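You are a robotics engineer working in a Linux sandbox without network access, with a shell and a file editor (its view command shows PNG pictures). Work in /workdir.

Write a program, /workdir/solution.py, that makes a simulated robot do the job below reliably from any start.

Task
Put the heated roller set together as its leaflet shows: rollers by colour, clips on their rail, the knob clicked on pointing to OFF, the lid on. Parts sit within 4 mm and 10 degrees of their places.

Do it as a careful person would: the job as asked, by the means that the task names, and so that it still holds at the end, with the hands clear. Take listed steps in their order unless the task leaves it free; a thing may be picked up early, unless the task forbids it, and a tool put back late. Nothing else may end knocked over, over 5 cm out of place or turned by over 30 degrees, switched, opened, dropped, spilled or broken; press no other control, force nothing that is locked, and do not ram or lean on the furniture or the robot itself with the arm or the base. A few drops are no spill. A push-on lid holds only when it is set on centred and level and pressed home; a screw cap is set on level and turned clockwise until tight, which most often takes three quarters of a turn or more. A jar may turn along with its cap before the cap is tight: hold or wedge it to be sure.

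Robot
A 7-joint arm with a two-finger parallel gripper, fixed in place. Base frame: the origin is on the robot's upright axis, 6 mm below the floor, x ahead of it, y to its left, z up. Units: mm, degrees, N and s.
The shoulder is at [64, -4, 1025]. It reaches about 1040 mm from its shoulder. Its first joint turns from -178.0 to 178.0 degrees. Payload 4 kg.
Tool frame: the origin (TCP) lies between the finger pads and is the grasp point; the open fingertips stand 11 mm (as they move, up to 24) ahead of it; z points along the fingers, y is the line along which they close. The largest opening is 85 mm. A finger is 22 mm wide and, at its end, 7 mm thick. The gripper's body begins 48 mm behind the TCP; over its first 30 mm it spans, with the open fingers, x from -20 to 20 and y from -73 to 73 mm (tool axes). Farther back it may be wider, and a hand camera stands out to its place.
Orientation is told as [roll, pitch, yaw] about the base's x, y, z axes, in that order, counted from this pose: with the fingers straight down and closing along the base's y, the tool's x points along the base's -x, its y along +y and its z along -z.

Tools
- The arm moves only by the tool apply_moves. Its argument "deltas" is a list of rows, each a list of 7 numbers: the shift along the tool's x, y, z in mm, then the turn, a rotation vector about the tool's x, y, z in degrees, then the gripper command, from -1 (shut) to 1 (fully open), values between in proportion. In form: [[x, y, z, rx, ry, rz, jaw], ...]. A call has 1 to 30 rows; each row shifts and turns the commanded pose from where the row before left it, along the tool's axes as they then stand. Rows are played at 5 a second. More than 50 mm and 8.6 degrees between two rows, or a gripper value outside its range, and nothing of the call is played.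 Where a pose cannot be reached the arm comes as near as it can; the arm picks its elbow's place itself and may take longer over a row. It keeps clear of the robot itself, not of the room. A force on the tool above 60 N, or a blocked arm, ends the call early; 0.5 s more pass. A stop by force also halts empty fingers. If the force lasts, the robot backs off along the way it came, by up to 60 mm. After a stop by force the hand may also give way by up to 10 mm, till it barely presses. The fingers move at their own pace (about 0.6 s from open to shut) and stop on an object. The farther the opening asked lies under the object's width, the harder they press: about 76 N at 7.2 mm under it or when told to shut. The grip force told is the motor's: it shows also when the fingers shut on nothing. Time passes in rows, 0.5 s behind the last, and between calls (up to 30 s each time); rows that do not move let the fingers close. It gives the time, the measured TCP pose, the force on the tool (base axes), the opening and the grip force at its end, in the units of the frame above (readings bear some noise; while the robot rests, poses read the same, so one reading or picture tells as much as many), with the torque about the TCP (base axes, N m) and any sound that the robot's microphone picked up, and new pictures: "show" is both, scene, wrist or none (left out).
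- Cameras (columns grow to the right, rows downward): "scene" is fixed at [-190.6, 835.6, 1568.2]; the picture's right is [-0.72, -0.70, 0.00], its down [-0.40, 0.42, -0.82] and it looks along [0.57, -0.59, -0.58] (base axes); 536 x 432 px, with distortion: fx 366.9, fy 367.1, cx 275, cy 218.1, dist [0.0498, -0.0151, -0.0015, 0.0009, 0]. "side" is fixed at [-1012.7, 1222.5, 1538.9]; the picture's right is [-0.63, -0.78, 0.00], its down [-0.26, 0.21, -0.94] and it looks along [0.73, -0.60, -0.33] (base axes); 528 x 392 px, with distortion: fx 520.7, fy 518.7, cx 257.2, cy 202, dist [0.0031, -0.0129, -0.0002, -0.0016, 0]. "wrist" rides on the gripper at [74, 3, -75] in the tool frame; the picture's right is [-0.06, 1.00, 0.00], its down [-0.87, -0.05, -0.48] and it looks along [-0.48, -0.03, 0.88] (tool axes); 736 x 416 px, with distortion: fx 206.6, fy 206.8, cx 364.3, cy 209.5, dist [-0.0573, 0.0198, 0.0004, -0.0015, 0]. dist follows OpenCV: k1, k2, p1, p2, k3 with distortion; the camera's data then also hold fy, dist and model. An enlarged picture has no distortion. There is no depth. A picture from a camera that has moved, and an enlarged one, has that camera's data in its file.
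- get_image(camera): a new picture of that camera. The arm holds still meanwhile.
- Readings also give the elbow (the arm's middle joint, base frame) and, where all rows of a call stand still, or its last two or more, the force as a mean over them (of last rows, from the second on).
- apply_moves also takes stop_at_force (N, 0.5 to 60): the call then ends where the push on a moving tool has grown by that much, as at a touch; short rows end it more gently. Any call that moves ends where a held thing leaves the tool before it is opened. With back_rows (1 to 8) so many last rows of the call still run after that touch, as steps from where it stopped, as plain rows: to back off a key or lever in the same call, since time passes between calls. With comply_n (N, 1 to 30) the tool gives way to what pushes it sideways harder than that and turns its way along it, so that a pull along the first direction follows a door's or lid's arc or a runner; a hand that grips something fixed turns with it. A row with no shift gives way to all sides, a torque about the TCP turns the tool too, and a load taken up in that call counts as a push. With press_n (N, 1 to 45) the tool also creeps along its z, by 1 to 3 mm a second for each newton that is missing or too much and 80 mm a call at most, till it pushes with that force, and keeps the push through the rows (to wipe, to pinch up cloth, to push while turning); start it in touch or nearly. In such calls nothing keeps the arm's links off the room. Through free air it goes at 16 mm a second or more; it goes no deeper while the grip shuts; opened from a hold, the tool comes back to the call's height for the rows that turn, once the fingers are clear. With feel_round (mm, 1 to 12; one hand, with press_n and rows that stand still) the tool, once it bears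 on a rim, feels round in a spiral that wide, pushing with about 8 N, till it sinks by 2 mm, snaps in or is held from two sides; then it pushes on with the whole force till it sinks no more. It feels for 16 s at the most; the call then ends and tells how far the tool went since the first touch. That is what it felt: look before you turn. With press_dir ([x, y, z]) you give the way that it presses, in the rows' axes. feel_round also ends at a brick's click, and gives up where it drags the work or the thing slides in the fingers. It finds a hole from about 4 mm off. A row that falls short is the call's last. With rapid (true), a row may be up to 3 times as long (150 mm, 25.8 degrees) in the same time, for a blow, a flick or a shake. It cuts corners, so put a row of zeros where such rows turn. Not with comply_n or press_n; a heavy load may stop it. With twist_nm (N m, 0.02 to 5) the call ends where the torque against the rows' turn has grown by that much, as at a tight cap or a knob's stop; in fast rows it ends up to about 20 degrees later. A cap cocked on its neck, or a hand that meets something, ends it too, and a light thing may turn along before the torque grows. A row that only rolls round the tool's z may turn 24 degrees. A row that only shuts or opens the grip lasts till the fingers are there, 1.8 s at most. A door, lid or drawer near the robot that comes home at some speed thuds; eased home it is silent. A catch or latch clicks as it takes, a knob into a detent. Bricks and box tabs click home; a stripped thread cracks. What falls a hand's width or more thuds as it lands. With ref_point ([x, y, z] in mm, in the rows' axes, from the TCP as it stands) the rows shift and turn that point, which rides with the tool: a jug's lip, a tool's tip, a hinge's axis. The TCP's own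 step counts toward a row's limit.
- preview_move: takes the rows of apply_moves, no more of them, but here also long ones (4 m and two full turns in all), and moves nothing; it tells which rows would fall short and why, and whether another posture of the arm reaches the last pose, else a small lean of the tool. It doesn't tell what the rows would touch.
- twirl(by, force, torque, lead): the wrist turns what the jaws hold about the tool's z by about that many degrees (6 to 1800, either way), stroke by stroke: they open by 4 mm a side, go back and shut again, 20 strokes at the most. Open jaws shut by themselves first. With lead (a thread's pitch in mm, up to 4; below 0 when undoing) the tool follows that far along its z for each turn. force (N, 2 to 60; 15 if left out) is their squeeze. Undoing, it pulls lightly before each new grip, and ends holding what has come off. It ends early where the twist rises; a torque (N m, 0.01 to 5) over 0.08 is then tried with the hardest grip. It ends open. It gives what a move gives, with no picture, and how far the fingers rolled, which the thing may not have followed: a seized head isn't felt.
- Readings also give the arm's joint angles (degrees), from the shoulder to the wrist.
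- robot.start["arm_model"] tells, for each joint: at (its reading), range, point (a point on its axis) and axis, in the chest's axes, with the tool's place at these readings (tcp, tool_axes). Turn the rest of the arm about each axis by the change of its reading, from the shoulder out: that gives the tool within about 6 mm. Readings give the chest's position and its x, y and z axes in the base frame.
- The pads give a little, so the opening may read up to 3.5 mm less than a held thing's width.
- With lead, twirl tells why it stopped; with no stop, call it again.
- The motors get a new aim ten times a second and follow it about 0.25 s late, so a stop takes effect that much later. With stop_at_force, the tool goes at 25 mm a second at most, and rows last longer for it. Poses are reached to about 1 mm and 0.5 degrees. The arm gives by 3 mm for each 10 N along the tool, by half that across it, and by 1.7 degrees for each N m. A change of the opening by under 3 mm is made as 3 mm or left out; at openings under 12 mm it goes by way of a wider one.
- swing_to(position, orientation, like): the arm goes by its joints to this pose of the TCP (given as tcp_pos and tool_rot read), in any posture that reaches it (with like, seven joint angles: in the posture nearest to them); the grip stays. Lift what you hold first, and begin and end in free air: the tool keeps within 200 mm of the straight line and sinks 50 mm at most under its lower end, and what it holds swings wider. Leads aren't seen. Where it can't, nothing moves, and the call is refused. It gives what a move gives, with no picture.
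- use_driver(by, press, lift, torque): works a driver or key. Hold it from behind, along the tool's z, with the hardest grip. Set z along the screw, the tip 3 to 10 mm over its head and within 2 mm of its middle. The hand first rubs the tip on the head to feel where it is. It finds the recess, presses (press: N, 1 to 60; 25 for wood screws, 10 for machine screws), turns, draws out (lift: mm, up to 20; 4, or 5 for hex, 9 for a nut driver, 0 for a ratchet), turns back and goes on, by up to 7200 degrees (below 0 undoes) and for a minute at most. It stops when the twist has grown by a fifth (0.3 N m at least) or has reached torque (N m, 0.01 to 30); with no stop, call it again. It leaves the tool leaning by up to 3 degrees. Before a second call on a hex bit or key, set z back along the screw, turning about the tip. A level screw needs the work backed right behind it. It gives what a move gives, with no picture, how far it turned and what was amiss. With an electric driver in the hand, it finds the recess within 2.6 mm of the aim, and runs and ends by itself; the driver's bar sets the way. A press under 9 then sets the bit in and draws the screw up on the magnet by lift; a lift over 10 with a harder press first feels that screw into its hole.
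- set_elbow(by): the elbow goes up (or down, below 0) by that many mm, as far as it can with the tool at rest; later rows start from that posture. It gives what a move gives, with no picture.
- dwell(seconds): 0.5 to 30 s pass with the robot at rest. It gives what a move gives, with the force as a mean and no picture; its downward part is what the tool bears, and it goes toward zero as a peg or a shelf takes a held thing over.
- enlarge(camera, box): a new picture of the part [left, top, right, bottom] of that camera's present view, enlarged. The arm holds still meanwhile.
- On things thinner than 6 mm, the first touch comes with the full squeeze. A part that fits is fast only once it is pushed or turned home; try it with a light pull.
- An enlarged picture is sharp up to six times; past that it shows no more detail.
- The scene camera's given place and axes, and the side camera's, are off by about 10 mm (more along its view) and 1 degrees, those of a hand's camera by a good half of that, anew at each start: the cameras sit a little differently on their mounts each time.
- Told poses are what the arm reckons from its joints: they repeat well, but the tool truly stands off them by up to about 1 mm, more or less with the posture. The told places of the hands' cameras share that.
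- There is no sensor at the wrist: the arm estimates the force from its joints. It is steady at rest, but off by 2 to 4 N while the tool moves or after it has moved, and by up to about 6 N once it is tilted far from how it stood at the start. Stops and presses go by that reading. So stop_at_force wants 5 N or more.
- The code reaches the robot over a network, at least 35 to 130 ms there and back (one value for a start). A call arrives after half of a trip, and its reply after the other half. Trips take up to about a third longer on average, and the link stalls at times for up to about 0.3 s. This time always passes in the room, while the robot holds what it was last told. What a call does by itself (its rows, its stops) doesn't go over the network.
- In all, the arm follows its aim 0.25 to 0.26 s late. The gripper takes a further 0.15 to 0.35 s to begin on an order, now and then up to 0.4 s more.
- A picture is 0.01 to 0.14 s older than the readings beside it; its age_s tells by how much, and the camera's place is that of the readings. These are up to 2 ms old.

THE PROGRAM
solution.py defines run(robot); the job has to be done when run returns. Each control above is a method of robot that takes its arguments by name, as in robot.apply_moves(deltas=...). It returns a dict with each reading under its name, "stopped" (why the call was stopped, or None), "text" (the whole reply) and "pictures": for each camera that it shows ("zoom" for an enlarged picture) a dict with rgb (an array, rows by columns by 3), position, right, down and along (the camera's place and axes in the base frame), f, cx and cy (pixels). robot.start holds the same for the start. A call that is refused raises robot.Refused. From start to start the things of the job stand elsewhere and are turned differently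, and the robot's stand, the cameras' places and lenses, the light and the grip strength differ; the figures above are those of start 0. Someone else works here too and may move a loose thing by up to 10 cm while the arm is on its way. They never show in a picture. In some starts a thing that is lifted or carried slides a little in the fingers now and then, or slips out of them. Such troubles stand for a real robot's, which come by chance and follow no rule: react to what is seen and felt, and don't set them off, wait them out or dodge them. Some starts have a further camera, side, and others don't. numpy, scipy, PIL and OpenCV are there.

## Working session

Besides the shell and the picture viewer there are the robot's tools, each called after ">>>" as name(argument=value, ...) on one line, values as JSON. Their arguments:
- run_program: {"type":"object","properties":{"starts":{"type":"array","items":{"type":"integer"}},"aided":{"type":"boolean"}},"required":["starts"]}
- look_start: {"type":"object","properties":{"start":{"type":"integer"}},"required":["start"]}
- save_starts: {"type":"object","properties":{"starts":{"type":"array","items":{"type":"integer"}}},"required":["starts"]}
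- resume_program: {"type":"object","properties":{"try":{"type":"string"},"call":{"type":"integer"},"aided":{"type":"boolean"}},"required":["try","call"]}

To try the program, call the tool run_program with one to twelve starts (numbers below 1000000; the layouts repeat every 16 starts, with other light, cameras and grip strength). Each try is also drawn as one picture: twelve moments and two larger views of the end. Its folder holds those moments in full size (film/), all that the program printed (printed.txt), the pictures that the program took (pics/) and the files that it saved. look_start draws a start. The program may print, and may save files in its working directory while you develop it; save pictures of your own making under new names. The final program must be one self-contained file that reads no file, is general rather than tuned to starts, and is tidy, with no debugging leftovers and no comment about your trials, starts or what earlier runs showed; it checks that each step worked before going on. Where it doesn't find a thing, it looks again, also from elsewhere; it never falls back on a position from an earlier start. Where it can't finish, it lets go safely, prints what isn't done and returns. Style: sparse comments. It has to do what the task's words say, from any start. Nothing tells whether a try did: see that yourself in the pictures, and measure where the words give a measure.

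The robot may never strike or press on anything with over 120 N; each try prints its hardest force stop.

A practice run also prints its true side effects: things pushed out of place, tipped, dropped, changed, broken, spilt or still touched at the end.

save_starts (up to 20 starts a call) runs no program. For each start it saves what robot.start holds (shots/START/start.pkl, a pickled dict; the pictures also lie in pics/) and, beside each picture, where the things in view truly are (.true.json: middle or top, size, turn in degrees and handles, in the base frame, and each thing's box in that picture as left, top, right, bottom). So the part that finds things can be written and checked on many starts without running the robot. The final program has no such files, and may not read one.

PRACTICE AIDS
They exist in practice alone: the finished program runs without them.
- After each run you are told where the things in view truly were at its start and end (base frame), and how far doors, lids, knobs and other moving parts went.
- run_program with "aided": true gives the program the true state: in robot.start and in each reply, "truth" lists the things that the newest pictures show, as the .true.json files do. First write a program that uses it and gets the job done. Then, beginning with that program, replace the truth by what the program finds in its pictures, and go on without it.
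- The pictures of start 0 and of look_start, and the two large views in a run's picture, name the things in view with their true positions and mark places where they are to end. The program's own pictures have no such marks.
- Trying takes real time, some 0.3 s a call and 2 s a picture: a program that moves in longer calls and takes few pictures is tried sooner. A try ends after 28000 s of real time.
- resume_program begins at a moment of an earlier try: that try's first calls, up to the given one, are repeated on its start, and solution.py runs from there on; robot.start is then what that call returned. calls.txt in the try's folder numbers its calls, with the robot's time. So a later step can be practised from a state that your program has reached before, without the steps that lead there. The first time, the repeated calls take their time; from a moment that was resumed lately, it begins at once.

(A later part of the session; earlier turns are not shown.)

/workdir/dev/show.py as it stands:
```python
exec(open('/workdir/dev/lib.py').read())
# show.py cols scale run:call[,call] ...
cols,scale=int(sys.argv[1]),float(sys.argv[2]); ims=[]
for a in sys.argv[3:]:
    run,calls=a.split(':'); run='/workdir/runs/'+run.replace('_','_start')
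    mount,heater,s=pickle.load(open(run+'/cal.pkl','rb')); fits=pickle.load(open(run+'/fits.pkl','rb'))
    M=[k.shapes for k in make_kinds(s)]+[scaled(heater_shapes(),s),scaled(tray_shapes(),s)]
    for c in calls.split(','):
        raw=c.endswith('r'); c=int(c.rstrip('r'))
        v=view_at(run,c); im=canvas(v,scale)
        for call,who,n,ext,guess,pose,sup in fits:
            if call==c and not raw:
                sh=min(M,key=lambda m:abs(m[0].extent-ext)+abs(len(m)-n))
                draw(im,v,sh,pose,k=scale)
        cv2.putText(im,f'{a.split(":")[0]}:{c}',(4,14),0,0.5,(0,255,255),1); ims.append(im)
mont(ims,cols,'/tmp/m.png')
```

>>> run_program(starts=[8], aided=true)

```text
start 8: the program ran to its end; ended at 631 s after 358 calls; force stops 0; side effects: none; picture: runs/011_start8/film.png
truly, at the start (base frame, mm): roller heater middle [144.0, 606.0, 759.0], turned -42.0 degrees; large hair roller middle [383.0, 495.0, 747.0], turned 138.0 degrees; large hair roller middle [391.0, 329.0, 747.0], turned -135.0 degrees; large hair roller middle [382.0, 396.0, 747.0], turned 162.0 degrees; large hair roller middle [320.0, 539.0, 747.0], turned 31.0 degrees; medium hair roller middle [246.0, 462.0, 747.0], turned 93.0 degrees; medium hair roller middle [479.0, 433.0, 747.0], turned -136.0 degrees; medium hair roller middle [353.0, 463.0, 747.0], turned -69.0 degrees; medium hair roller middle [326.0, 357.0, 747.0], turned 173.0 degrees; small hair roller middle [440.0, 450.0, 747.0], turned -8.0 degrees; small hair roller middle [314.0, 407.0, 747.0], turned 53.0 degrees; small hair roller middle [295.0, 498.0, 747.0], turned 136.0 degrees; small hair roller middle [437.0, 372.0, 747.0], turned -117.0 degrees; roller clip middle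 [203.0, 369.0, 737.0], turned 148.0 degrees; roller clip middle [208.0, 329.0, 737.0], turned 134.0 degrees; roller clip middle [248.0, 301.0, 737.0], turned 151.0 degrees
truly, at the end (base frame, mm): roller heater middle [144.0, 606.0, 759.0], turned -42.0 degrees; large hair roller middle [216.0, 646.0, 788.0], turned 137.0 degrees; large hair roller middle [134.0, 719.0, 788.0], turned -42.0 degrees; large hair roller middle [175.0, 682.0, 788.0], turned 138.0 degrees; large hair roller middle [256.0, 609.0, 788.0], turned -42.0 degrees; medium hair roller middle [182.0, 607.0, 788.0], turned -42.0 degrees; medium hair roller middle [223.0, 572.0, 788.0], turned 139.0 degrees; medium hair roller middle [142.0, 644.0, 788.0], turned -42.0 degrees; medium hair roller middle [101.0, 680.0, 788.0], turned 137.0 degrees; small hair roller middle [194.0, 540.0, 788.0], turned -42.0 degrees; small hair roller middle [72.0, 648.0, 788.0], turned -42.0 degrees; small hair roller middle [112.0, 613.0, 788.0], turned -43.0 degrees; small hair roller middle [154.0, 576.0, 788.0], turned 138.0 degrees; roller clip middle [96.0, 580.0, 780.0], turned 137.0 degrees; roller clip middle [171.0, 512.0, 780.0], turned 138.0 degrees; roller clip middle [146.0, 535.0, 780.0], turned 138.0 degrees
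```

```bash
cd /workdir && python3 dev/digest.py 011
```

```text
== 011_start8 checks 20 [358] real 685 cpu 72 | 
   ref x -0.2..0.4 y -0.1+-0.3 sup>=0.49; still>=0.54 gain<=0.35 travel<=0.8; entry err max 0.8
```

>>> run_program(starts=[9,10,11,12,13,14,15,17,18,19], aided=true)

```text
start 9: the program ran to its end; ended at 593 s after 352 calls; force stops 0; side effects: none; picture: runs/012_start9/film.png
truly, at the start (base frame, mm): roller heater middle [220.0, 572.0, 785.0], turned -41.0 degrees; large hair roller middle [482.0, 506.0, 773.0], turned -117.0 degrees; large hair roller middle [513.0, 348.0, 773.0], turned 107.0 degrees; large hair roller middle [504.0, 431.0, 773.0], turned -62.0 degrees; large hair roller middle [430.0, 534.0, 773.0], turned 170.0 degrees; medium hair roller middle [364.0, 460.0, 773.0], turned -128.0 degrees; medium hair roller middle [606.0, 423.0, 773.0], turned 59.0 degrees; medium hair roller middle [445.0, 476.0, 773.0], turned 85.0 degrees; medium hair roller middle [472.0, 379.0, 773.0], turned -30.0 degrees; small hair roller middle [524.0, 476.0, 773.0], turned -103.0 degrees; small hair roller middle [433.0, 404.0, 773.0], turned 93.0 degrees; small hair roller middle [392.0, 497.0, 773.0], turned -149.0 degrees; small hair roller middle [538.0, 390.0, 773.0], turned -159.0 degrees; roller clip middle [300.0, 344.0, 763.0], turned 154.0 degrees; roller clip middle [350.0, 338.0, 763.0], turned 148.0 degrees; roller clip middle [383.0, 297.0, 765.0], turned 143.0 degrees
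truly, at the end (base frame, mm): roller heater middle [220.0, 572.0, 785.0], turned -41.0 degrees; large hair roller middle [250.0, 650.0, 815.0], turned -38.0 degrees; large hair roller middle [334.0, 577.0, 815.0], turned 139.0 degrees; large hair roller middle [209.0, 687.0, 815.0], turned -42.0 degrees; large hair roller middle [293.0, 613.0, 815.0], turned 139.0 degrees; medium hair roller middle [216.0, 611.0, 815.0], turned 139.0 degrees; medium hair roller middle [175.0, 647.0, 815.0], turned 138.0 degrees; medium hair roller middle [300.0, 538.0, 815.0], turned -41.0 degrees; medium hair roller middle [259.0, 574.0, 815.0], turned 139.0 degrees; small hair roller middle [271.0, 505.0, 815.0], turned -41.0 degrees; small hair roller middle [187.0, 578.0, 815.0], turned 139.0 degrees; small hair roller middle [146.0, 615.0, 815.0], turned 138.0 degrees; small hair roller middle [230.0, 542.0, 815.0], turned 139.0 degrees; roller clip middle [121.0, 589.0, 807.0], turned 138.0 degrees; roller clip middle [223.0, 500.0, 807.0], turned 139.0 degrees; roller clip middle [173.0, 544.0, 807.0], turned 139.0 degrees

start 10: the program ran to its end; ended at 580 s after 341 calls; force stops 0; side effects: none; picture: runs/012_start10/film.png
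truly, at the start (base frame, mm): roller heater middle [327.0, 559.0, 710.0], turned -49.0 degrees; large hair roller middle [570.0, 444.0, 699.0], turned 81.0 degrees; large hair roller middle [517.0, 276.0, 699.0], turned -139.0 degrees; large hair roller middle [526.0, 353.0, 699.0], turned -12.0 degrees; large hair roller middle [507.0, 489.0, 699.0], turned 6.0 degrees; medium hair roller middle [437.0, 423.0, 699.0], turned 115.0 degrees; medium hair roller middle [634.0, 364.0, 699.0], turned -98.0 degrees; medium hair roller middle [510.0, 416.0, 699.0], turned -36.0 degrees; medium hair roller middle [499.0, 317.0, 699.0], turned -42.0 degrees; small hair roller middle [602.0, 389.0, 699.0], turned 1.0 degrees; small hair roller middle [455.0, 359.0, 699.0], turned -24.0 degrees; small hair roller middle [487.0, 446.0, 699.0], turned 118.0 degrees; small hair roller middle [570.0, 308.0, 699.0], turned -3.0 degrees; roller clip middle [365.0, 360.0, 690.0], turned 129.0 degrees; roller clip middle [364.0, 315.0, 690.0], turned 123.0 degrees; roller clip middle [419.0, 294.0, 690.0], turned 136.0 degrees
truly, at the end (base frame, mm): roller heater middle [327.0, 560.0, 710.0], turned -49.0 degrees; large hair roller middle [332.0, 663.0, 736.0], turned 130.0 degrees; large hair roller middle [364.0, 625.0, 736.0], turned -49.0 degrees; large hair roller middle [397.0, 587.0, 736.0], turned 131.0 degrees; large hair roller middle [430.0, 549.0, 736.0], turned -49.0 degrees; medium hair roller middle [362.0, 557.0, 736.0], turned 129.0 degrees; medium hair roller middle [394.0, 519.0, 736.0], turned 128.0 degrees; medium hair roller middle [297.0, 633.0, 736.0], turned -49.0 degrees; medium hair roller middle [329.0, 594.0, 736.0], turned -50.0 degrees; small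 hair roller middle [365.0, 492.0, 736.0], turned -49.0 degrees; small hair roller middle [300.0, 568.0, 736.0], turned -50.0 degrees; small hair roller middle [267.0, 606.0, 736.0], turned 130.0 degrees; small hair roller middle [332.0, 530.0, 736.0], turned -49.0 degrees; roller clip middle [282.0, 540.0, 729.0], turned 131.0 degrees; roller clip middle [301.0, 519.0, 729.0], turned 131.0 degrees; roller clip middle [321.0, 495.0, 729.0], turned 131.0 degrees

start 11: the program ran to its end; ended at 608 s after 341 calls; force stops 0; side effects: hr lid is still touched; picture: runs/012_start11/film.png
truly, at the start (base frame, mm): roller heater middle [169.0, 555.0, 729.0], turned -50.0 degrees; large hair roller middle [415.0, 425.0, 717.0], turned 134.0 degrees; large hair roller middle [407.0, 242.0, 717.0], turned -135.0 degrees; large hair roller middle [409.0, 338.0, 717.0], turned -39.0 degrees; large hair roller middle [383.0, 464.0, 717.0], turned -79.0 degrees; medium hair roller middle [276.0, 387.0, 717.0], turned -15.0 degrees; medium hair roller middle [509.0, 344.0, 717.0], turned 131.0 degrees; medium hair roller middle [368.0, 369.0, 717.0], turned -66.0 degrees; medium hair roller middle [383.0, 288.0, 717.0], turned 54.0 degrees; small hair roller middle [481.0, 377.0, 717.0], turned 174.0 degrees; small hair roller middle [332.0, 327.0, 717.0], turned -105.0 degrees; small hair roller middle [347.0, 405.0, 717.0], turned -109.0 degrees; small hair roller middle [450.0, 296.0, 717.0], turned 112.0 degrees; roller clip middle [217.0, 296.0, 708.0], turned -45.0 degrees; roller clip middle [250.0, 268.0, 708.0], turned 135.0 degrees; roller clip middle [306.0, 249.0, 708.0], turned 143.0 degrees
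truly, at the end (base frame, mm): roller heater middle [169.0, 555.0, 729.0], turned -50.0 degrees; large hair roller middle [175.0, 661.0, 756.0], turned 127.0 degrees; large hair roller middle [275.0, 542.0, 756.0], turned 132.0 degrees; large hair roller middle [241.0, 581.0, 756.0], turned 130.0 degrees; large hair roller middle [208.0, 622.0, 756.0], turned -52.0 degrees; medium hair roller middle [237.0, 511.0, 756.0], turned -51.0 degrees; medium hair roller middle [138.0, 630.0, 756.0], turned -51.0 degrees; medium hair roller middle [204.0, 551.0, 756.0], turned -51.0 degrees; medium hair roller middle [171.0, 590.0, 756.0], turned -51.0 degrees; small hair roller middle [172.0, 525.0, 756.0], turned -50.0 degrees; small hair roller middle [206.0, 485.0, 756.0], turned 130.0 degrees; small hair roller middle [140.0, 565.0, 756.0], turned 129.0 degrees; small hair roller middle [107.0, 605.0, 756.0], turned -51.0 degrees; roller clip middle [140.0, 513.0, 749.0], turned -51.0 degrees; roller clip middle [182.0, 463.0, 749.0], turned 130.0 degrees; roller clip middle [160.0, 489.0, 749.0], turned 130.0 degrees
a pose was out of reach

start 12: the program ran to its end; ended at 653 s after 383 calls; force stops 0; side effects: none; picture: runs/012_start12/film.png
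truly, at the start (base frame, mm): roller heater middle [214.0, 638.0, 692.0], turned -18.0 degrees; large hair roller middle [458.0, 579.0, 681.0], turned -179.0 degrees; large hair roller middle [481.0, 392.0, 681.0], turned 31.0 degrees; large hair roller middle [452.0, 505.0, 681.0], turned 165.0 degrees; large hair roller middle [392.0, 602.0, 681.0], turned 71.0 degrees; medium hair roller middle [350.0, 519.0, 681.0], turned 21.0 degrees; medium hair roller middle [542.0, 531.0, 681.0], turned 106.0 degrees; medium hair roller middle [424.0, 545.0, 681.0], turned -73.0 degrees; medium hair roller middle [426.0, 447.0, 681.0], turned -88.0 degrees; small hair roller middle [496.0, 528.0, 681.0], turned 152.0 degrees; small hair roller middle [404.0, 483.0, 681.0], turned -125.0 degrees; small hair roller middle [392.0, 562.0, 681.0], turned 41.0 degrees; small hair roller middle [502.0, 465.0, 681.0], turned 3.0 degrees; roller clip middle [297.0, 416.0, 672.0], turned 138.0 degrees; roller clip middle [339.0, 415.0, 672.0], turned 158.0 degrees; roller clip middle [378.0, 356.0, 672.0], turned 131.0 degrees
truly, at the end (base frame, mm): roller heater middle [214.0, 638.0, 692.0], turned -19.0 degrees; large hair roller middle [306.0, 680.0, 718.0], turned 159.0 degrees; large hair roller middle [213.0, 711.0, 718.0], turned 160.0 degrees; large hair roller middle [167.0, 727.0, 718.0], turned 160.0 degrees; large hair roller middle [260.0, 695.0, 718.0], turned -22.0 degrees; medium hair roller middle [198.0, 669.0, 718.0], turned -20.0 degrees; medium hair roller middle [152.0, 684.0, 718.0], turned 160.0 degrees; medium hair roller middle [292.0, 636.0, 718.0], turned -21.0 degrees; medium hair roller middle [245.0, 652.0, 718.0], turned 159.0 degrees;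 small hair roller middle [279.0, 600.0, 718.0], turned 161.0 degrees; small hair roller middle [139.0, 648.0, 718.0], turned -19.0 degrees; small hair roller middle [233.0, 616.0, 718.0], turned -19.0 degrees; small hair roller middle [186.0, 632.0, 718.0], turned -19.0 degrees; roller clip middle [214.0, 589.0, 711.0], turned 161.0 degrees; roller clip middle [240.0, 580.0, 711.0], turned 161.0 degrees; roller clip middle [184.0, 599.0, 711.0], turned 162.0 degrees

start 13: the program ran to its end; ended at 598 s after 346 calls; force stops 0; side effects: none; picture: runs/012_start13/film.png
truly, at the start (base frame, mm): roller heater middle [121.0, 529.0, 716.0], turned -30.0 degrees; large hair roller middle [379.0, 482.0, 705.0], turned 43.0 degrees; large hair roller middle [446.0, 326.0, 705.0], turned -145.0 degrees; large hair roller middle [397.0, 412.0, 705.0], turned 18.0 degrees; large hair roller middle [314.0, 491.0, 705.0], turned 82.0 degrees; medium hair roller middle [265.0, 417.0, 705.0], turned 147.0 degrees; medium hair roller middle [467.0, 457.0, 705.0], turned 140.0 degrees; medium hair roller middle [351.0, 418.0, 705.0], turned 6.0 degrees; medium hair roller middle [384.0, 348.0, 705.0], turned 47.0 degrees; small hair roller middle [437.0, 486.0, 705.0], turned 62.0 degrees; small hair roller middle [336.0, 376.0, 705.0], turned 152.0 degrees; small hair roller middle [322.0, 447.0, 705.0], turned -116.0 degrees; small hair roller middle [464.0, 382.0, 705.0], turned 139.0 degrees; roller clip middle [248.0, 298.0, 695.0], turned 170.0 degrees; roller clip middle [288.0, 297.0, 697.0], turned 158.0 degrees; roller clip middle [339.0, 261.0, 695.0], turned 150.0 degrees
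truly, at the end (base frame, mm): roller heater middle [121.0, 529.0, 716.0], turned -30.0 degrees; large hair roller middle [180.0, 579.0, 744.0], turned -31.0 degrees; large hair roller middle [225.0, 553.0, 744.0], turned 150.0 degrees; large hair roller middle [91.0, 631.0, 744.0], turned -30.0 degrees; large hair roller middle [136.0, 605.0, 744.0], turned -30.0 degrees; medium hair roller middle [111.0, 563.0, 744.0], turned 149.0 degrees; medium hair roller middle [156.0, 537.0, 744.0], turned 149.0 degrees; medium hair roller middle [67.0, 590.0, 744.0], turned -30.0 degrees; medium hair roller middle [201.0, 511.0, 744.0], turned -30.0 degrees; small hair roller middle [180.0, 476.0, 744.0], turned -31.0 degrees; small hair roller middle [136.0, 502.0, 744.0], turned 149.0 degrees; small hair roller middle [46.0, 555.0, 744.0], turned 149.0 degrees; small hair roller middle [91.0, 528.0, 744.0], turned 149.0 degrees; roller clip middle [109.0, 479.0, 736.0], turned 149.0 degrees; roller clip middle [82.0, 495.0, 736.0], turned 149.0 degrees; roller clip middle [28.0, 527.0, 736.0], turned 149.0 degrees

start 14: the program ran to its end; ended at 588 s after 341 calls; force stops 0; side effects: none; picture: runs/012_start14/film.png
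truly, at the start (base frame, mm): roller heater middle [266.0, 416.0, 711.0], turned -39.0 degrees; large hair roller middle [519.0, 326.0, 700.0], turned 51.0 degrees; large hair roller middle [547.0, 159.0, 700.0], turned -125.0 degrees; large hair roller middle [521.0, 254.0, 700.0], turned 134.0 degrees; large hair roller middle [458.0, 353.0, 700.0], turned -90.0 degrees; medium hair roller middle [410.0, 251.0, 700.0], turned 51.0 degrees; medium hair roller middle [616.0, 266.0, 700.0], turned -3.0 degrees; medium hair roller middle [481.0, 290.0, 700.0], turned -17.0 degrees; medium hair roller middle [504.0, 197.0, 700.0], turned -64.0 degrees; small hair roller middle [557.0, 295.0, 700.0], turned -69.0 degrees; small hair roller middle [455.0, 215.0, 700.0], turned 159.0 degrees; small hair roller middle [436.0, 287.0, 700.0], turned -77.0 degrees; small hair roller middle [553.0, 218.0, 700.0], turned -136.0 degrees; roller clip middle [365.0, 159.0, 691.0], turned 153.0 degrees; roller clip middle [400.0, 139.0, 691.0], turned 149.0 degrees; roller clip middle [445.0, 143.0, 691.0], turned 148.0 degrees
truly, at the end (base frame, mm): roller heater middle [266.0, 416.0, 711.0], turned -39.0 degrees; large hair roller middle [370.0, 424.0, 738.0], turned -39.0 degrees; large hair roller middle [331.0, 455.0, 738.0], turned 141.0 degrees; large hair roller middle [291.0, 488.0, 738.0], turned -39.0 degrees; large hair roller middle [252.0, 519.0, 738.0], turned 141.0 degrees; medium hair roller middle [341.0, 387.0, 738.0], turned -40.0 degrees; medium hair roller middle [262.0, 450.0, 738.0], turned -40.0 degrees; medium hair roller middle [301.0, 419.0, 738.0], turned -40.0 degrees; medium hair roller middle [223.0, 482.0, 738.0], turned -39.0 degrees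; small hair roller middle [198.0, 452.0, 738.0], turned -40.0 degrees; small hair roller middle [237.0, 420.0, 738.0], turned -38.0 degrees; small hair roller middle [276.0, 389.0, 738.0], turned -39.0 degrees; small hair roller middle [315.0, 357.0, 738.0], turned 140.0 degrees; roller clip middle [271.0, 351.0, 730.0], turned 140.0 degrees; roller clip middle [296.0, 331.0, 730.0], turned 141.0 degrees; roller clip middle [247.0, 370.0, 730.0], turned 141.0 degrees

start 15: the program ran to its end; ended at 611 s after 359 calls; force stops 0; side effects: none; picture: runs/012_start15/film.png
truly, at the start (base frame, mm): roller heater middle [441.0, 507.0, 737.0], turned -64.0 degrees; large hair roller middle [686.0, 303.0, 726.0], turned -133.0 degrees; large hair roller middle [615.0, 179.0, 726.0], turned -113.0 degrees; large hair roller middle [617.0, 246.0, 726.0], turned 65.0 degrees; large hair roller middle [650.0, 360.0, 726.0], turned 67.0 degrees; medium hair roller middle [524.0, 303.0, 726.0], turned -82.0 degrees; medium hair roller middle [710.0, 196.0, 726.0], turned 95.0 degrees; medium hair roller middle [623.0, 293.0, 726.0], turned 12.0 degrees; medium hair roller middle [565.0, 216.0, 726.0], turned 77.0 degrees; small hair roller middle [712.0, 246.0, 726.0], turned -137.0 degrees; small hair roller middle [565.0, 275.0, 726.0], turned -51.0 degrees; small hair roller middle [583.0, 323.0, 726.0], turned 57.0 degrees; small hair roller middle [663.0, 182.0, 726.0], turned 35.0 degrees; roller clip middle [446.0, 252.0, 718.0], turned 118.0 degrees; roller clip middle [452.0, 212.0, 716.0], turned 122.0 degrees; roller clip middle [471.0, 172.0, 716.0], turned 103.0 degrees
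truly, at the end (base frame, mm): roller heater middle [441.0, 507.0, 737.0], turned -64.0 degrees; large hair roller middle [544.0, 468.0, 765.0], turned -64.0 degrees; large hair roller middle [497.0, 564.0, 765.0], turned -65.0 degrees; large hair roller middle [520.0, 516.0, 765.0], turned 116.0 degrees; large hair roller middle [474.0, 612.0, 765.0], turned 116.0 degrees; medium hair roller middle [453.0, 542.0, 765.0], turned -63.0 degrees; medium hair roller middle [499.0, 446.0, 765.0], turned 116.0 degrees; medium hair roller middle [430.0, 590.0, 765.0], turned -65.0 degrees; medium hair roller middle [477.0, 494.0, 765.0], turned 116.0 degrees; small hair roller middle [462.0, 429.0, 765.0], turned -64.0 degrees; small hair roller middle [392.0, 572.0, 765.0], turned 116.0 degrees; small hair roller middle [416.0, 524.0, 765.0], turned 116.0 degrees; small hair roller middle [439.0, 476.0, 765.0], turned -64.0 degrees; roller clip middle [432.0, 412.0, 758.0], turned 116.0 degrees; roller clip middle [416.0, 442.0, 758.0], turned 116.0 degrees; roller clip middle [403.0, 472.0, 758.0], turned 116.0 degrees

start 17: the program ran to its end; ended at 214 s after 97 calls; force stops 0; side effects: none; picture: runs/012_start17/film.png
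truly, at the start (base frame, mm): roller heater middle [306.0, 455.0, 721.0], turned -48.0 degrees; large hair roller middle [574.0, 325.0, 709.0], turned -116.0 degrees; large hair roller middle [536.0, 161.0, 709.0], turned -94.0 degrees; large hair roller middle [534.0, 224.0, 709.0], turned 96.0 degrees; large hair roller middle [546.0, 387.0, 709.0], turned 94.0 degrees; medium hair roller middle [438.0, 288.0, 709.0], turned -45.0 degrees; medium hair roller middle [611.0, 222.0, 709.0], turned -37.0 degrees; medium hair roller middle [527.0, 297.0, 709.0], turned 92.0 degrees; medium hair roller middle [479.0, 211.0, 709.0], turned 79.0 degrees; small hair roller middle [588.0, 286.0, 709.0], turned 39.0 degrees; small hair roller middle [453.0, 249.0, 709.0], turned 18.0 degrees; small hair roller middle [502.0, 327.0, 709.0], turned 157.0 degrees; small hair roller middle [572.0, 182.0, 709.0], turned 11.0 degrees; roller clip middle [357.0, 255.0, 702.0], turned 119.0 degrees; roller clip middle [368.0, 214.0, 700.0], turned 114.0 degrees; roller clip middle [412.0, 185.0, 700.0], turned 109.0 degrees
truly, at the end (base frame, mm): roller heater middle [306.0, 455.0, 721.0], turned -48.0 degrees; large hair roller middle [309.0, 560.0, 748.0], turned 132.0 degrees; large hair roller middle [378.0, 484.0, 748.0], turned -48.0 degrees; large hair roller middle [489.0, 407.0, 694.0], turned -68.0 degrees; large hair roller middle [343.0, 522.0, 748.0], turned -48.0 degrees; medium hair roller middle [438.0, 288.0, 709.0], turned -45.0 degrees; medium hair roller middle [611.0, 222.0, 709.0], turned -37.0 degrees; medium hair roller middle [527.0, 297.0, 709.0], turned 92.0 degrees; medium hair roller middle [479.0, 211.0, 709.0], turned 79.0 degrees; small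 hair roller middle [588.0, 286.0, 709.0], turned 39.0 degrees; small hair roller middle [453.0, 249.0, 709.0], turned 18.0 degrees; small hair roller middle [502.0, 327.0, 709.0], turned 157.0 degrees; small hair roller middle [572.0, 182.0, 709.0], turned 11.0 degrees; roller clip middle [357.0, 255.0, 702.0], turned 119.0 degrees; roller clip middle [368.0, 214.0, 700.0], turned 114.0 degrees; roller clip middle [412.0, 185.0, 700.0], turned 109.0 degrees
no purple roller could be found

start 18: the program ran to its end; ended at 773 s after 436 calls; force stops 0; side effects: none; picture: runs/012_start18/film.png
truly, at the start (base frame, mm): roller heater middle [279.0, 438.0, 698.0], turned -56.0 degrees; large hair roller middle [502.0, 332.0, 687.0], turned -78.0 degrees; large hair roller middle [455.0, 186.0, 687.0], turned -122.0 degrees; large hair roller middle [500.0, 238.0, 687.0], turned -58.0 degrees; large hair roller middle [467.0, 386.0, 687.0], turned 96.0 degrees; medium hair roller middle [369.0, 307.0, 687.0], turned 168.0 degrees; medium hair roller middle [563.0, 244.0, 687.0], turned -105.0 degrees; medium hair roller middle [474.0, 279.0, 687.0], turned -101.0 degrees; medium hair roller middle [445.0, 236.0, 687.0], turned -5.0 degrees; small hair roller middle [524.0, 274.0, 687.0], turned -142.0 degrees; small hair roller middle [411.0, 249.0, 687.0], turned 108.0 degrees; small hair roller middle [449.0, 349.0, 687.0], turned 9.0 degrees; small hair roller middle [543.0, 201.0, 687.0], turned -172.0 degrees; roller clip middle [307.0, 246.0, 677.0], turned 122.0 degrees; roller clip middle [334.0, 224.0, 679.0], turned 124.0 degrees; roller clip middle [351.0, 169.0, 677.0], turned 128.0 degrees
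truly, at the end (base frame, mm): roller heater middle [278.0, 438.0, 698.0], turned -56.0 degrees; large hair roller middle [350.0, 456.0, 724.0], turned 124.0 degrees; large hair roller middle [378.0, 416.0, 724.0], turned 123.0 degrees; large hair roller middle [323.0, 498.0, 724.0], turned -56.0 degrees; large hair roller middle [295.0, 539.0, 724.0], turned 124.0 degrees; medium hair roller middle [285.0, 472.0, 724.0], turned 123.0 degrees; medium hair roller middle [257.0, 513.0, 724.0], turned 124.0 degrees; medium hair roller middle [339.0, 390.0, 724.0], turned 123.0 degrees; medium hair roller middle [312.0, 431.0, 724.0], turned 125.0 degrees; small hair roller middle [280.0, 410.0, 724.0], turned 124.0 degrees; small hair roller middle [252.0, 451.0, 724.0], turned 123.0 degrees; small hair roller middle [225.0, 492.0, 724.0], turned -57.0 degrees; small hair roller middle [307.0, 369.0, 724.0], turned 124.0 degrees; roller clip middle [264.0, 375.0, 716.0], turned 124.0 degrees; roller clip middle [281.0, 350.0, 716.0], turned 124.0 degrees; roller clip middle [198.0, 475.0, 716.0], turned 124.0 degrees
the knob would not go onto its seat

start 19: the program ran to its end; ended at 735 s after 430 calls; force stops 0; side effects: none; picture: runs/012_start19/film.png
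truly, at the start (base frame, mm): roller heater middle [323.0, 463.0, 723.0], turned -42.0 degrees; large hair roller middle [579.0, 401.0, 712.0], turned -116.0 degrees; large hair roller middle [584.0, 241.0, 712.0], turned -137.0 degrees; large hair roller middle [576.0, 326.0, 712.0], turned 36.0 degrees; large hair roller middle [522.0, 425.0, 712.0], turned 80.0 degrees; medium hair roller middle [443.0, 360.0, 712.0], turned 173.0 degrees; medium hair roller middle [647.0, 293.0, 712.0], turned 160.0 degrees; medium hair roller middle [532.0, 335.0, 712.0], turned -40.0 degrees; medium hair roller middle [543.0, 278.0, 712.0], turned -125.0 degrees; small hair roller middle [621.0, 363.0, 712.0], turned 116.0 degrees; small hair roller middle [470.0, 309.0, 712.0], turned -8.0 degrees; small hair roller middle [508.0, 371.0, 712.0], turned 130.0 degrees; small hair roller middle [623.0, 263.0, 712.0], turned 137.0 degrees; roller clip middle [367.0, 273.0, 703.0], turned 150.0 degrees; roller clip middle [416.0, 228.0, 703.0], turned 125.0 degrees; roller clip middle [452.0, 194.0, 703.0], turned 134.0 degrees
truly, at the end (base frame, mm): roller heater middle [323.0, 463.0, 723.0], turned -42.0 degrees; large hair roller middle [429.0, 464.0, 750.0], turned 138.0 degrees; large hair roller middle [354.0, 534.0, 750.0], turned 137.0 degrees; large hair roller middle [316.0, 568.0, 750.0], turned -42.0 degrees; large hair roller middle [391.0, 499.0, 750.0], turned -42.0 degrees; medium hair roller middle [359.0, 464.0, 750.0], turned 138.0 degrees; medium hair roller middle [397.0, 429.0, 750.0], turned 138.0 degrees; medium hair roller middle [283.0, 533.0, 750.0], turned -42.0 degrees; medium hair roller middle [321.0, 499.0, 750.0], turned 137.0 degrees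; small hair roller middle [370.0, 400.0, 750.0], turned 138.0 degrees; small hair roller middle [294.0, 469.0, 750.0], turned 138.0 degrees; small hair roller middle [332.0, 434.0, 750.0], turned 138.0 degrees; small hair roller middle [256.0, 504.0, 750.0], turned 138.0 degrees; roller clip middle [349.0, 374.0, 743.0], turned 138.0 degrees; roller clip middle [324.0, 397.0, 743.0], turned 138.0 degrees; roller clip middle [303.0, 417.0, 743.0], turned 138.0 degrees
```

```bash
cd /workdir && python3 dev/digest.py 012
```

```text
== 012_start9 checks 20 [352] real 750 cpu 73 | 
   ref x -0.5..0.5 y 0.5+-0.4 sup>=0.16; still>=0.17 gain<=0.73 travel<=4.4; entry err max 0.8
   [20] TROUBLE the purple roller was no longer where it had been seen <503.0 428.4 839.6 | -151.4 -85.3 -14.8> 44.40
   [343] inserted False gap 6.91 <0.4 -0.7 7.0 | -0.1 -0.3 -0.2> [0.2, 1.2, -1.9]
   [345] in hand <-4.1 -0.3 5.7 | 0.1 -0.0 0.3> 0.17 0.90 4.36 395 foot <-0.4 0.7 -7.0 | 0.3 0.0 -0.2>
== 012_start10 checks 20 [341] real 761 cpu 65 | 
   ref x -0.3..0.4 y -0.1+-0.3 sup>=0.46; still>=0.60 gain<=0.25 travel<=0.9; entry err max 0.9
   [26] in hand <-1.4 -0.5 1.2 | 0.0 -0.4 0.5> 0.60 0.85 0.92 184 foot <1.0 1.2 -1.4 | 0.3 -0.2 -0.5>
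   [304] CHECK clip <-0.1 0.1 -0.0 | 0.1 -0.0 -0.1> 0.49
== 012_start11 checks 19 [341] real 760 cpu 65 | a pose was out of reach
   ref x -0.6..0.3 y 0.4+-0.3 sup>=0.47; still>=0.23 gain<=0.57 travel<=3.5; entry err max 0.9
   [20] TROUBLE the purple roller was no longer where it had been seen <380.2 464.1 781.0 | 178.6 -5.9 16.9> 41.10
   [31] in hand <-0.3 0.2 4.1 | -0.1 -0.1 -0.4> 0.23 0.80 2.54 191 foot <-0.4 -0.3 -4.0 | 0.2 0.1 0.3>
   [47] in hand <0.2 0.1 4.7 | -0.0 1.0 0.4> 0.36 0.92 3.52 179 foot <1.0 0.1 -4.7 | 0.3 -1.0 -0.4>
   [339]   ! apply_moves [52.2, 627.3, 896.3] [-0.2, 1.0, -3.8] 16.30 ['out of reach, approached as far as the arm can: row 9 (row 9: joint 7 at its end (1 is at the shoulder); short by 8.0 mm and 1.0 degrees)']
   [339] TROUBLE a pose was out of reach <52.2 627.3 896.3 | -77.9 -151.0 -7.3> 16.30
   [340]   ! apply_moves [53.0, 627.0, 907.7] [-1.1, 0.7, -4.2] 16.30 ['out of reach, approached as far as the arm can: row 2 (row 2: joint 7 at its end (1 is at the shoulder); short by 13.0 mm and 0.0 degrees)']
== 012_start12 checks 20 [383] real 1014 cpu 65 | 
   ref x -0.5..0.3 y 0.6+-0.5 sup>=0.46; still>=0.21 gain<=0.71 travel<=3.8; entry err max 1.9
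   [42] in hand <-0.7 0.6 0.0 | -0.0 -0.8 -0.1> 0.87 0.94 0.98 177 foot <-1.1 0.8 -0.1 | 0.7 0.4 0.1>
   [322] in hand <-1.7 -0.1 -4.0 | -0.0 -1.2 0.0> 0.21 0.92 3.76 108 foot <-0.3 1.8 4.0 | 1.1 0.3 -0.0>
   [341] TROUBLE the knob would not go onto its seat <244.7 538.3 708.1 | -131.2 -122.5 -1.0> 23.90
   [363]   ! apply_moves [244.1, 537.0, 708.3] [-1.0, 0.7, 0.4] 23.90 ['heard: pop']
== 012_start13 checks 20 [346] real 768 cpu 66 | 
   ref x -0.3..0.2 y 0.2+-0.3 sup>=0.36; still>=0.72 gain<=0.13 travel<=0.8; entry err max 0.9
   [224] CHECK clip <-0.7 -0.1 -0.1 | -0.1 -0.1 0.3> 0.46
   [301] inserted False gap 14.52 <0.3 -0.2 14.5 | 0.2 -0.0 -0.2> [-0.3, -3.7, -0.4]
== 012_start14 checks 20 [341] real 749 cpu 64 | 
   ref x -0.5..0.3 y 0.0+-0.4 sup>=0.43; still>=0.80 gain<=0.03 travel<=0.6; entry err max 1.0
   [318] inserted False gap 1.11 <-0.1 -0.2 1.1 | -0.1 0.2 0.1> [-2.7, -0.2, -0.5]
== 012_start15 checks 20 [359] real 770 cpu 67 | 
   ref x -0.3..0.4 y -0.3+-0.3 sup>=0.36; still>=0.54 gain<=0.14 travel<=0.6; entry err max 1.0
   [225] CHECK clip <0.7 -0.2 -0.0 | -0.0 -0.1 -4.8> 0.46
   [229] TROUBLE the clip was no longer where it had been seen <484.9 274.5 777.2 | 174.5 44.1 0.3> 25.30
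   [250] TROUBLE the clip was no longer where it had been seen <483.9 273.9 777.0 | -174.5 -44.1 -0.2> 25.30
   [255] TROUBLE the clip was no longer where it had been seen <484.4 273.3 776.3 | -174.7 -43.4 -0.2> 25.30
   [317] inserted False gap 14.14 <0.1 -0.5 14.1 | -0.1 -0.0 0.0> [0.0, -0.5, 0.4]
== 012_start17 checks 3 [97] real 265 cpu 44 | no purple roller could be found
   ref x -0.3..0.4 y -0.1+-0.1 sup>=0.58; still>=0.90 gain<=0.07 travel<=0.8; entry err max 0.5
   [57]   ! apply_moves [408.0, 432.9, 849.3] [0.9, -0.1, -0.1] 27.80 ['stopped in row 30: the held thing left the tool; the commanded pose is now the measured one']
   [57] TROUBLE stopped in row 30: the held thing left the tool; the commanded pose is now the measured one <408.0 432.9 849.3 | 109.7 142.5 -0.2> 27.80
   [81] TROUBLE no purple roller could be found <461.9 215.5 1061.5 | -156.9 -72.0 -20.4> 36.30
   [89] TROUBLE no purple roller could be found <461.3 216.0 1061.5 | -156.6 -71.9 -20.5> 36.30
   [97] TROUBLE no purple roller could be found <461.3 215.6 1061.3 | -156.8 -71.9 -20.8> 36.30
== 012_start18 checks 18 [436] real 1234 cpu 71 | the knob would not go onto its seat
   ref x -0.2..0.3 y 0.3+-0.2 sup>=0.44; still>=0.10 gain<=0.79 travel<=4.1; entry err max 1.4
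   [282] in hand <-1.9 -0.3 0.2 | 0.0 -0.3 0.1> 0.37 0.84 1.54 145 foot <0.3 2.1 -0.2 | 0.3 -0.0 -0.1>
   [322] in hand <-1.2 0.1 -4.6 | 0.0 0.4 -0.0> 0.16 0.67 4.14 105 foot <0.2 1.1 4.6 | -0.4 0.1 0.0>
   [344] TROUBLE the knob would not go onto its seat <242.0 339.5 714.2 | -177.4 -30.3 -0.2> 24.00
   [367] in hand <-0.0 0.1 -5.1 | 0.0 2.0 -0.1> 0.10 0.89 3.77 103 foot <-0.1 -0.2 5.1 | -1.9 0.5 0.1>
   [385] inserted False gap 10.03 <-0.3 0.3 10.0 | -0.7 0.1 0.1> [-0.2, -0.5, 0.8]
   [385] TROUBLE the knob would not go onto its seat <240.3 338.2 722.7 | 177.4 29.7 -2.0> 24.00
   [403] inserted False gap 1.39 <-0.4 -0.4 1.4 | -0.1 -0.2 -0.1> [1.4, -0.9, 1.7]
   [408] in hand <-0.4 -0.0 -5.0 | 0.0 1.5 -0.1> 0.12 0.77 3.92 107 foot <0.1 0.2 5.0 | -1.5 0.4 0.1>
   [430] TROUBLE the knob would not go onto its seat <241.8 339.0 714.3 | 177.2 29.7 -1.5> 24.00
== 012_start19 checks 20 [430] real 1048 cpu 73 | 
   ref x -0.6..0.3 y 0.1+-0.3 sup>=0.32; still>=0.15 gain<=0.73 travel<=4.2; entry err max 1.4
   [80] CHECK purple roller <0.9 -0.7 0.2 | -0.2 -0.4 0.0> 0.48
   [304] CHECK clip <0.4 0.3 -0.0 | -0.0 -0.1 -0.2> 0.48
   [324] in hand <-1.6 -0.2 -4.6 | 0.0 1.4 -0.2> 0.21 0.91 4.18 107 foot <0.5 1.3 4.6 | -1.4 0.4 0.2>
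   [346] TROUBLE the knob would not go onto its seat <312.2 354.8 740.6 | 172.6 50.3 -0.4> 24.80
   [369] in hand <-1.2 0.1 -4.7 | 0.0 1.7 -0.1> 0.15 0.88 3.97 110 foot <0.1 0.9 4.7 | -1.6 0.4 0.1>
   [379] inserted False gap 10.22 <0.1 -1.4 10.2 | -0.2 0.1 0.2> [-0.5, -0.1, -0.3]
   [387] TROUBLE the knob would not go onto its seat <312.9 355.5 740.8 | 172.4 50.6 -2.0> 24.80
   [407] inserted False gap 0.94 <0.1 0.0 0.9 | 0.1 -0.1 -0.2> [-2.1, 0.2, -0.5]
```

```bash
cd /workdir
grep -E '^\[(31[4-9]|32[0-9])\]' runs/012_start18/notes.txt | cut -c1-140; echo; grep -E '^\[(35[5-9]|36[0-9])\]' runs/012_start12/notes.txt | cut -c1-120; echo;  grep -E '^\[(32[5-9]|33[0-9])\]' runs/012_start11/notes.txt | cut -c1-140; grep gripped runs/012_start11/notes.txt | sed 's/.*\[/[/' | tr '\n' ' '; grep -h -B1 -A1 snap runs/01*/notes.txt | grep -E 'pressed|snap' | cut -c1-100 | tail -24
```

```text
[314] in hand <0.2 0.0 0.0 | 0.0 0.0 0.0> 0.90 0.90 0.16 105 foot <-0.1 -0.2 -0.0 | -0.0 0.0 -0.0>
[314] heater <-0.2 -0.2 -0.0 | 0.0 -0.0 0.1> 0.91
[316] entered True <-0.2 -0.5 4.2 | 0.2 -0.1 0.1> [0.3, -1.9, 1.2]
[317] inserted True gap 0.98 <0.0 -0.6 1.0 | 0.1 -0.0 0.1> [0.5, -0.8, 6.6]
[318] pressed -0.62 [0.0, -4.8, 23.1]
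[319] pressed -4.12 [0.1, -6.1, 34.3]
[320] pressed -4.12 [-1.7, -9.3, 53.0]
[322] in hand <-1.2 0.1 -4.6 | 0.0 0.4 -0.0> 0.16 0.67 4.14 105 foot <0.2 1.1 4.6 | -0.4 0.1 0.0>
[322] SLID
[322] heater <0.3 -0.1 0.0 | 0.0 -0.0 -0.0> 0.90
[324] entered True <0.1 -0.1 5.0 | -0.1 0.1 0.2> [-0.5, -0.3, 0.6]
[325] inserted True gap 0.73 <0.1 -0.3 0.7 | -0.2 0.2 0.2> [2.4, -0.8, 6.1]
[326]   ! apply_moves [242.5, 339.6, 714.2] [1.2, -2.1, 2.1] 24.00 ["stopped in row 5: the force on the tool changed by as much as was asked
[326] pressed 0.73 [1.2, -2.1, 2.1]
[327]   ! apply_moves [242.4, 339.6, 714.2] [0.6, -1.5, 0.8] 24.00 ["stopped in row 9: the force on the tool changed by as much as was asked
[327] pressed 0.73 [0.6, -1.5, 0.8]
[328]   ! apply_moves [242.5, 339.6, 714.1] [1.3, -1.5, 4.3] 24.00 ["stopped in row 13: the force on the tool changed by as much as was aske
[328] pressed 0.63 [1.3, -1.5, 4.3]

[357] in hand <-0.0 0.5 0.1 | -0.0 -0.3 -0.0> 0.95 0.96 0.49 105 foot <-0.5 -0.1 -0.1 | 0.3 0.1 0.0>
[357] heater <-0.0 -0.8 -0.0 | 0.0 -0.0 -0.3> 0.82
[359] entered True <-0.4 -0.5 4.5 | 0.0 0.2 -0.0> [-0.9, -0.6, 0.8]
[360] inserted True gap 0.99 <-0.7 -0.4 1.0 | 0.0 0.2 -0.0> [-1.6, -1.9, 5.0]
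[361] pressed -1.21 [-2.8, -7.4, 18.5]
[362]   ! apply_moves [244.3, 537.3, 708.1] [-3.4, -9.3, 27.1] 23.90 ['heard: snap']
[362] pressed -3.71 [-3.4, -9.3, 27.1]
[363]   ! apply_moves [244.1, 537.0, 708.3] [-1.0, 0.7, 0.4] 23.90 ['heard: pop']
[364]   ! apply_moves [243.8, 536.6, 708.2] [-1.3, -0.3, 0.6] 27.60 ['heard: snap']
[366] CHECK knob <-0.4 0.0 0.5 | -0.1 0.0 -1.9> 0.69
[368] lid <-243.4 58.2 -41.2 | -0.0 0.0 170.8> 0.97
[368]   option (180, 44, 15) 180 3.53 3.94 2.38

[325] entered True <-0.0 -0.3 4.4 | -0.0 0.1 0.1> [0.4, 1.5, 1.0]
[326] inserted True gap 0.78 <-0.2 -0.5 0.8 | -0.3 0.0 0.1> [0.3, 0.6, 6.3]
[327]   ! apply_moves [136.4, 441.6, 748.7] [0.1, 2.1, 0.1] 25.20 ['heard: snap', "stopped in row 5: the force on the tool changed by as muc
[327] pressed -0.32 [0.1, 2.1, 0.1]
[330] CHECK knob <-0.2 -0.3 0.2 | -0.0 0.0 -2.1> 0.69
[332] lid <-252.8 -123.1 -43.3 | 0.0 0.0 173.2> 0.78
[332]   option (180, 0, 15) 0 2.60 2.93 3.71
[332]   option (180, 11, 15) 180 5.00 5.00 6.34
[334] hover <0.0 -0.8 0.1 | 0.0 0.0 -0.0> 0.97 z 0.06
[334] grounded <0.0 -0.8 0.0 | 0.0 0.0 -0.0> 0.97
[336] gripped <-0.1 -0.1 -0.6 | -0.1 0.1 -0.2> -0.08 39.00 [76.7, 75.3, -67.7, 56.9, -113.6, -69.2, 174.1]
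[337] reference <-0.6 0.3 0.0 | -0.0 -0.0 0.0> 0.92
[339]   ! apply_moves [52.2, 627.3, 896.3] [-0.2, 1.0, -3.8] 16.30 ['out of reach, approached as far as the arm can: row 9 (row 9: joint 7 a
[339] TROUBLE a pose was out of reach <52.2 627.3 896.3 | -77.9 -151.0 -7.3> 16.30
[49.4, 47.7, -4.9, 96.1, 17.6, 27.4, -38.7] [41.8, 53.3, -24.5, 87.2, 27.8, 45.6, 42.5] [48.2, 45.9, 6.7, 98.6, -8.3, 36.0, -75.9] [23.9, 42.8, -15.7, 110.7, 22.0, 29.6, 20.2] [35.5, 53.1, -3.0, 80.2, 3.1, 46.8, -43.5] [26.1, 44.8, -23.0, 108.3, 30.3, 33.2, 30.7] [49.1, 45.5, -1.5, 99.6, 1.7, 35.0, -72.0] [49.9, 44.2, -16.0, 106.5, 21.2, 32.2, -49.5] [31.5, 46.6, -8.5, 97.4, 10.5, 36.8, -68.9] [30.7, 54.8, -40.4, 95.1, 45.7, 47.8, 24.9] [39.8, 53.0, -3.7, 80.5, 4.3, 46.6, -96.4] [24.7, 49.1, -38.6, 109.6, 48.1, 39.2, 26.4] [39.1, 42.7, -19.7, 117.9, 32.9, 24.7, -42.3] [30.9, 43.6, -22.1, 115.9, 34.8, 26.9, -26.2] [43.9, 43.2, -21.3, 116.0, 33.1, 26.8, -44.5] [49.9, 39.4, -15.9, 127.4, 35.0, 17.5, -52.3] [31.6, 40.6, -18.6, 124.5, 37.2, 20.5, -28.5] [43.5, 39.0, -14.7, 128.7, 35.3, 16.0, -44.4] [-22.0, 68.4, -58.5, 113.4, 54.6, 41.0, 64.3] [76.7, 75.3, -67.7, 56.9, -113.6, -69.2, 174.1] [337]   ! apply_moves [131.3, 490.2, 780.9] [0.9, -15.2, 51.3] 26.40 ['heard: snap']
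[337] pressed -0.01 [0.9, -15.2, 51.3]
[319] pressed 0.81 [-4.3, -10.9, 38.5]
[320]   ! apply_moves [300.5, 457.9, 729.8] [-7.8, -15.1, 52.9] 24.60 ['heard: snap']
[320] pressed -0.09 [-7.8, -15.1, 52.9]
[327]   ! apply_moves [136.4, 441.6, 748.7] [0.1, 2.1, 0.1] 25.20 ['heard: snap', "stopped in row 5:
[327] pressed -0.32 [0.1, 2.1, 0.1]
[361] pressed -1.21 [-2.8, -7.4, 18.5]
[362]   ! apply_moves [244.3, 537.3, 708.1] [-3.4, -9.3, 27.1] 23.90 ['heard: snap']
[362] pressed -3.71 [-3.4, -9.3, 27.1]
[364]   ! apply_moves [243.8, 536.6, 708.2] [-1.3, -0.3, 0.6] 27.60 ['heard: snap']
[325] pressed 1.33 [-0.7, -2.0, 0.3]
[326]   ! apply_moves [132.0, 417.7, 737.5] [-1.3, -3.7, 0.0] 25.10 ['heard: snap', "stopped in row 
[326] pressed -0.07 [-1.3, -3.7, 0.0]
[320] pressed 1.01 [-1.2, 0.9, 1.4]
[321]   ! apply_moves [259.8, 308.5, 731.9] [-2.2, 0.5, -0.7] 24.40 ['heard: snap', "stopped in row 
[321] pressed -0.49 [-2.2, 0.5, -0.7]
[339]   ! apply_moves [385.7, 406.4, 758.0] [0.8, -0.9, 0.8] 26.00 ['heard: snap', "stopped in row 5
[339] pressed -0.06 [0.8, -0.9, 0.8]
[409] pressed -1.76 [-2.3, -2.0, 2.2]
[410]   ! apply_moves [311.3, 353.9, 739.6] [-1.3, -2.0, 3.7] 24.80 ['heard: snap', "stopped in row 
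[410] pressed -3.66 [-1.3, -2.0, 3.7]
[326]   ! apply_moves [202.9, 447.4, 808.0] [-1.6, -8.1, 23.4] 27.40 ['heard: snap']
[326] pressed 0.05 [-1.6, -8.1, 23.4]
```

```bash
cd /workdir && python3 dev/show.py 2 1.0 012_15:227r,229 012_17:60r,81r
```

```text
(no output)
```

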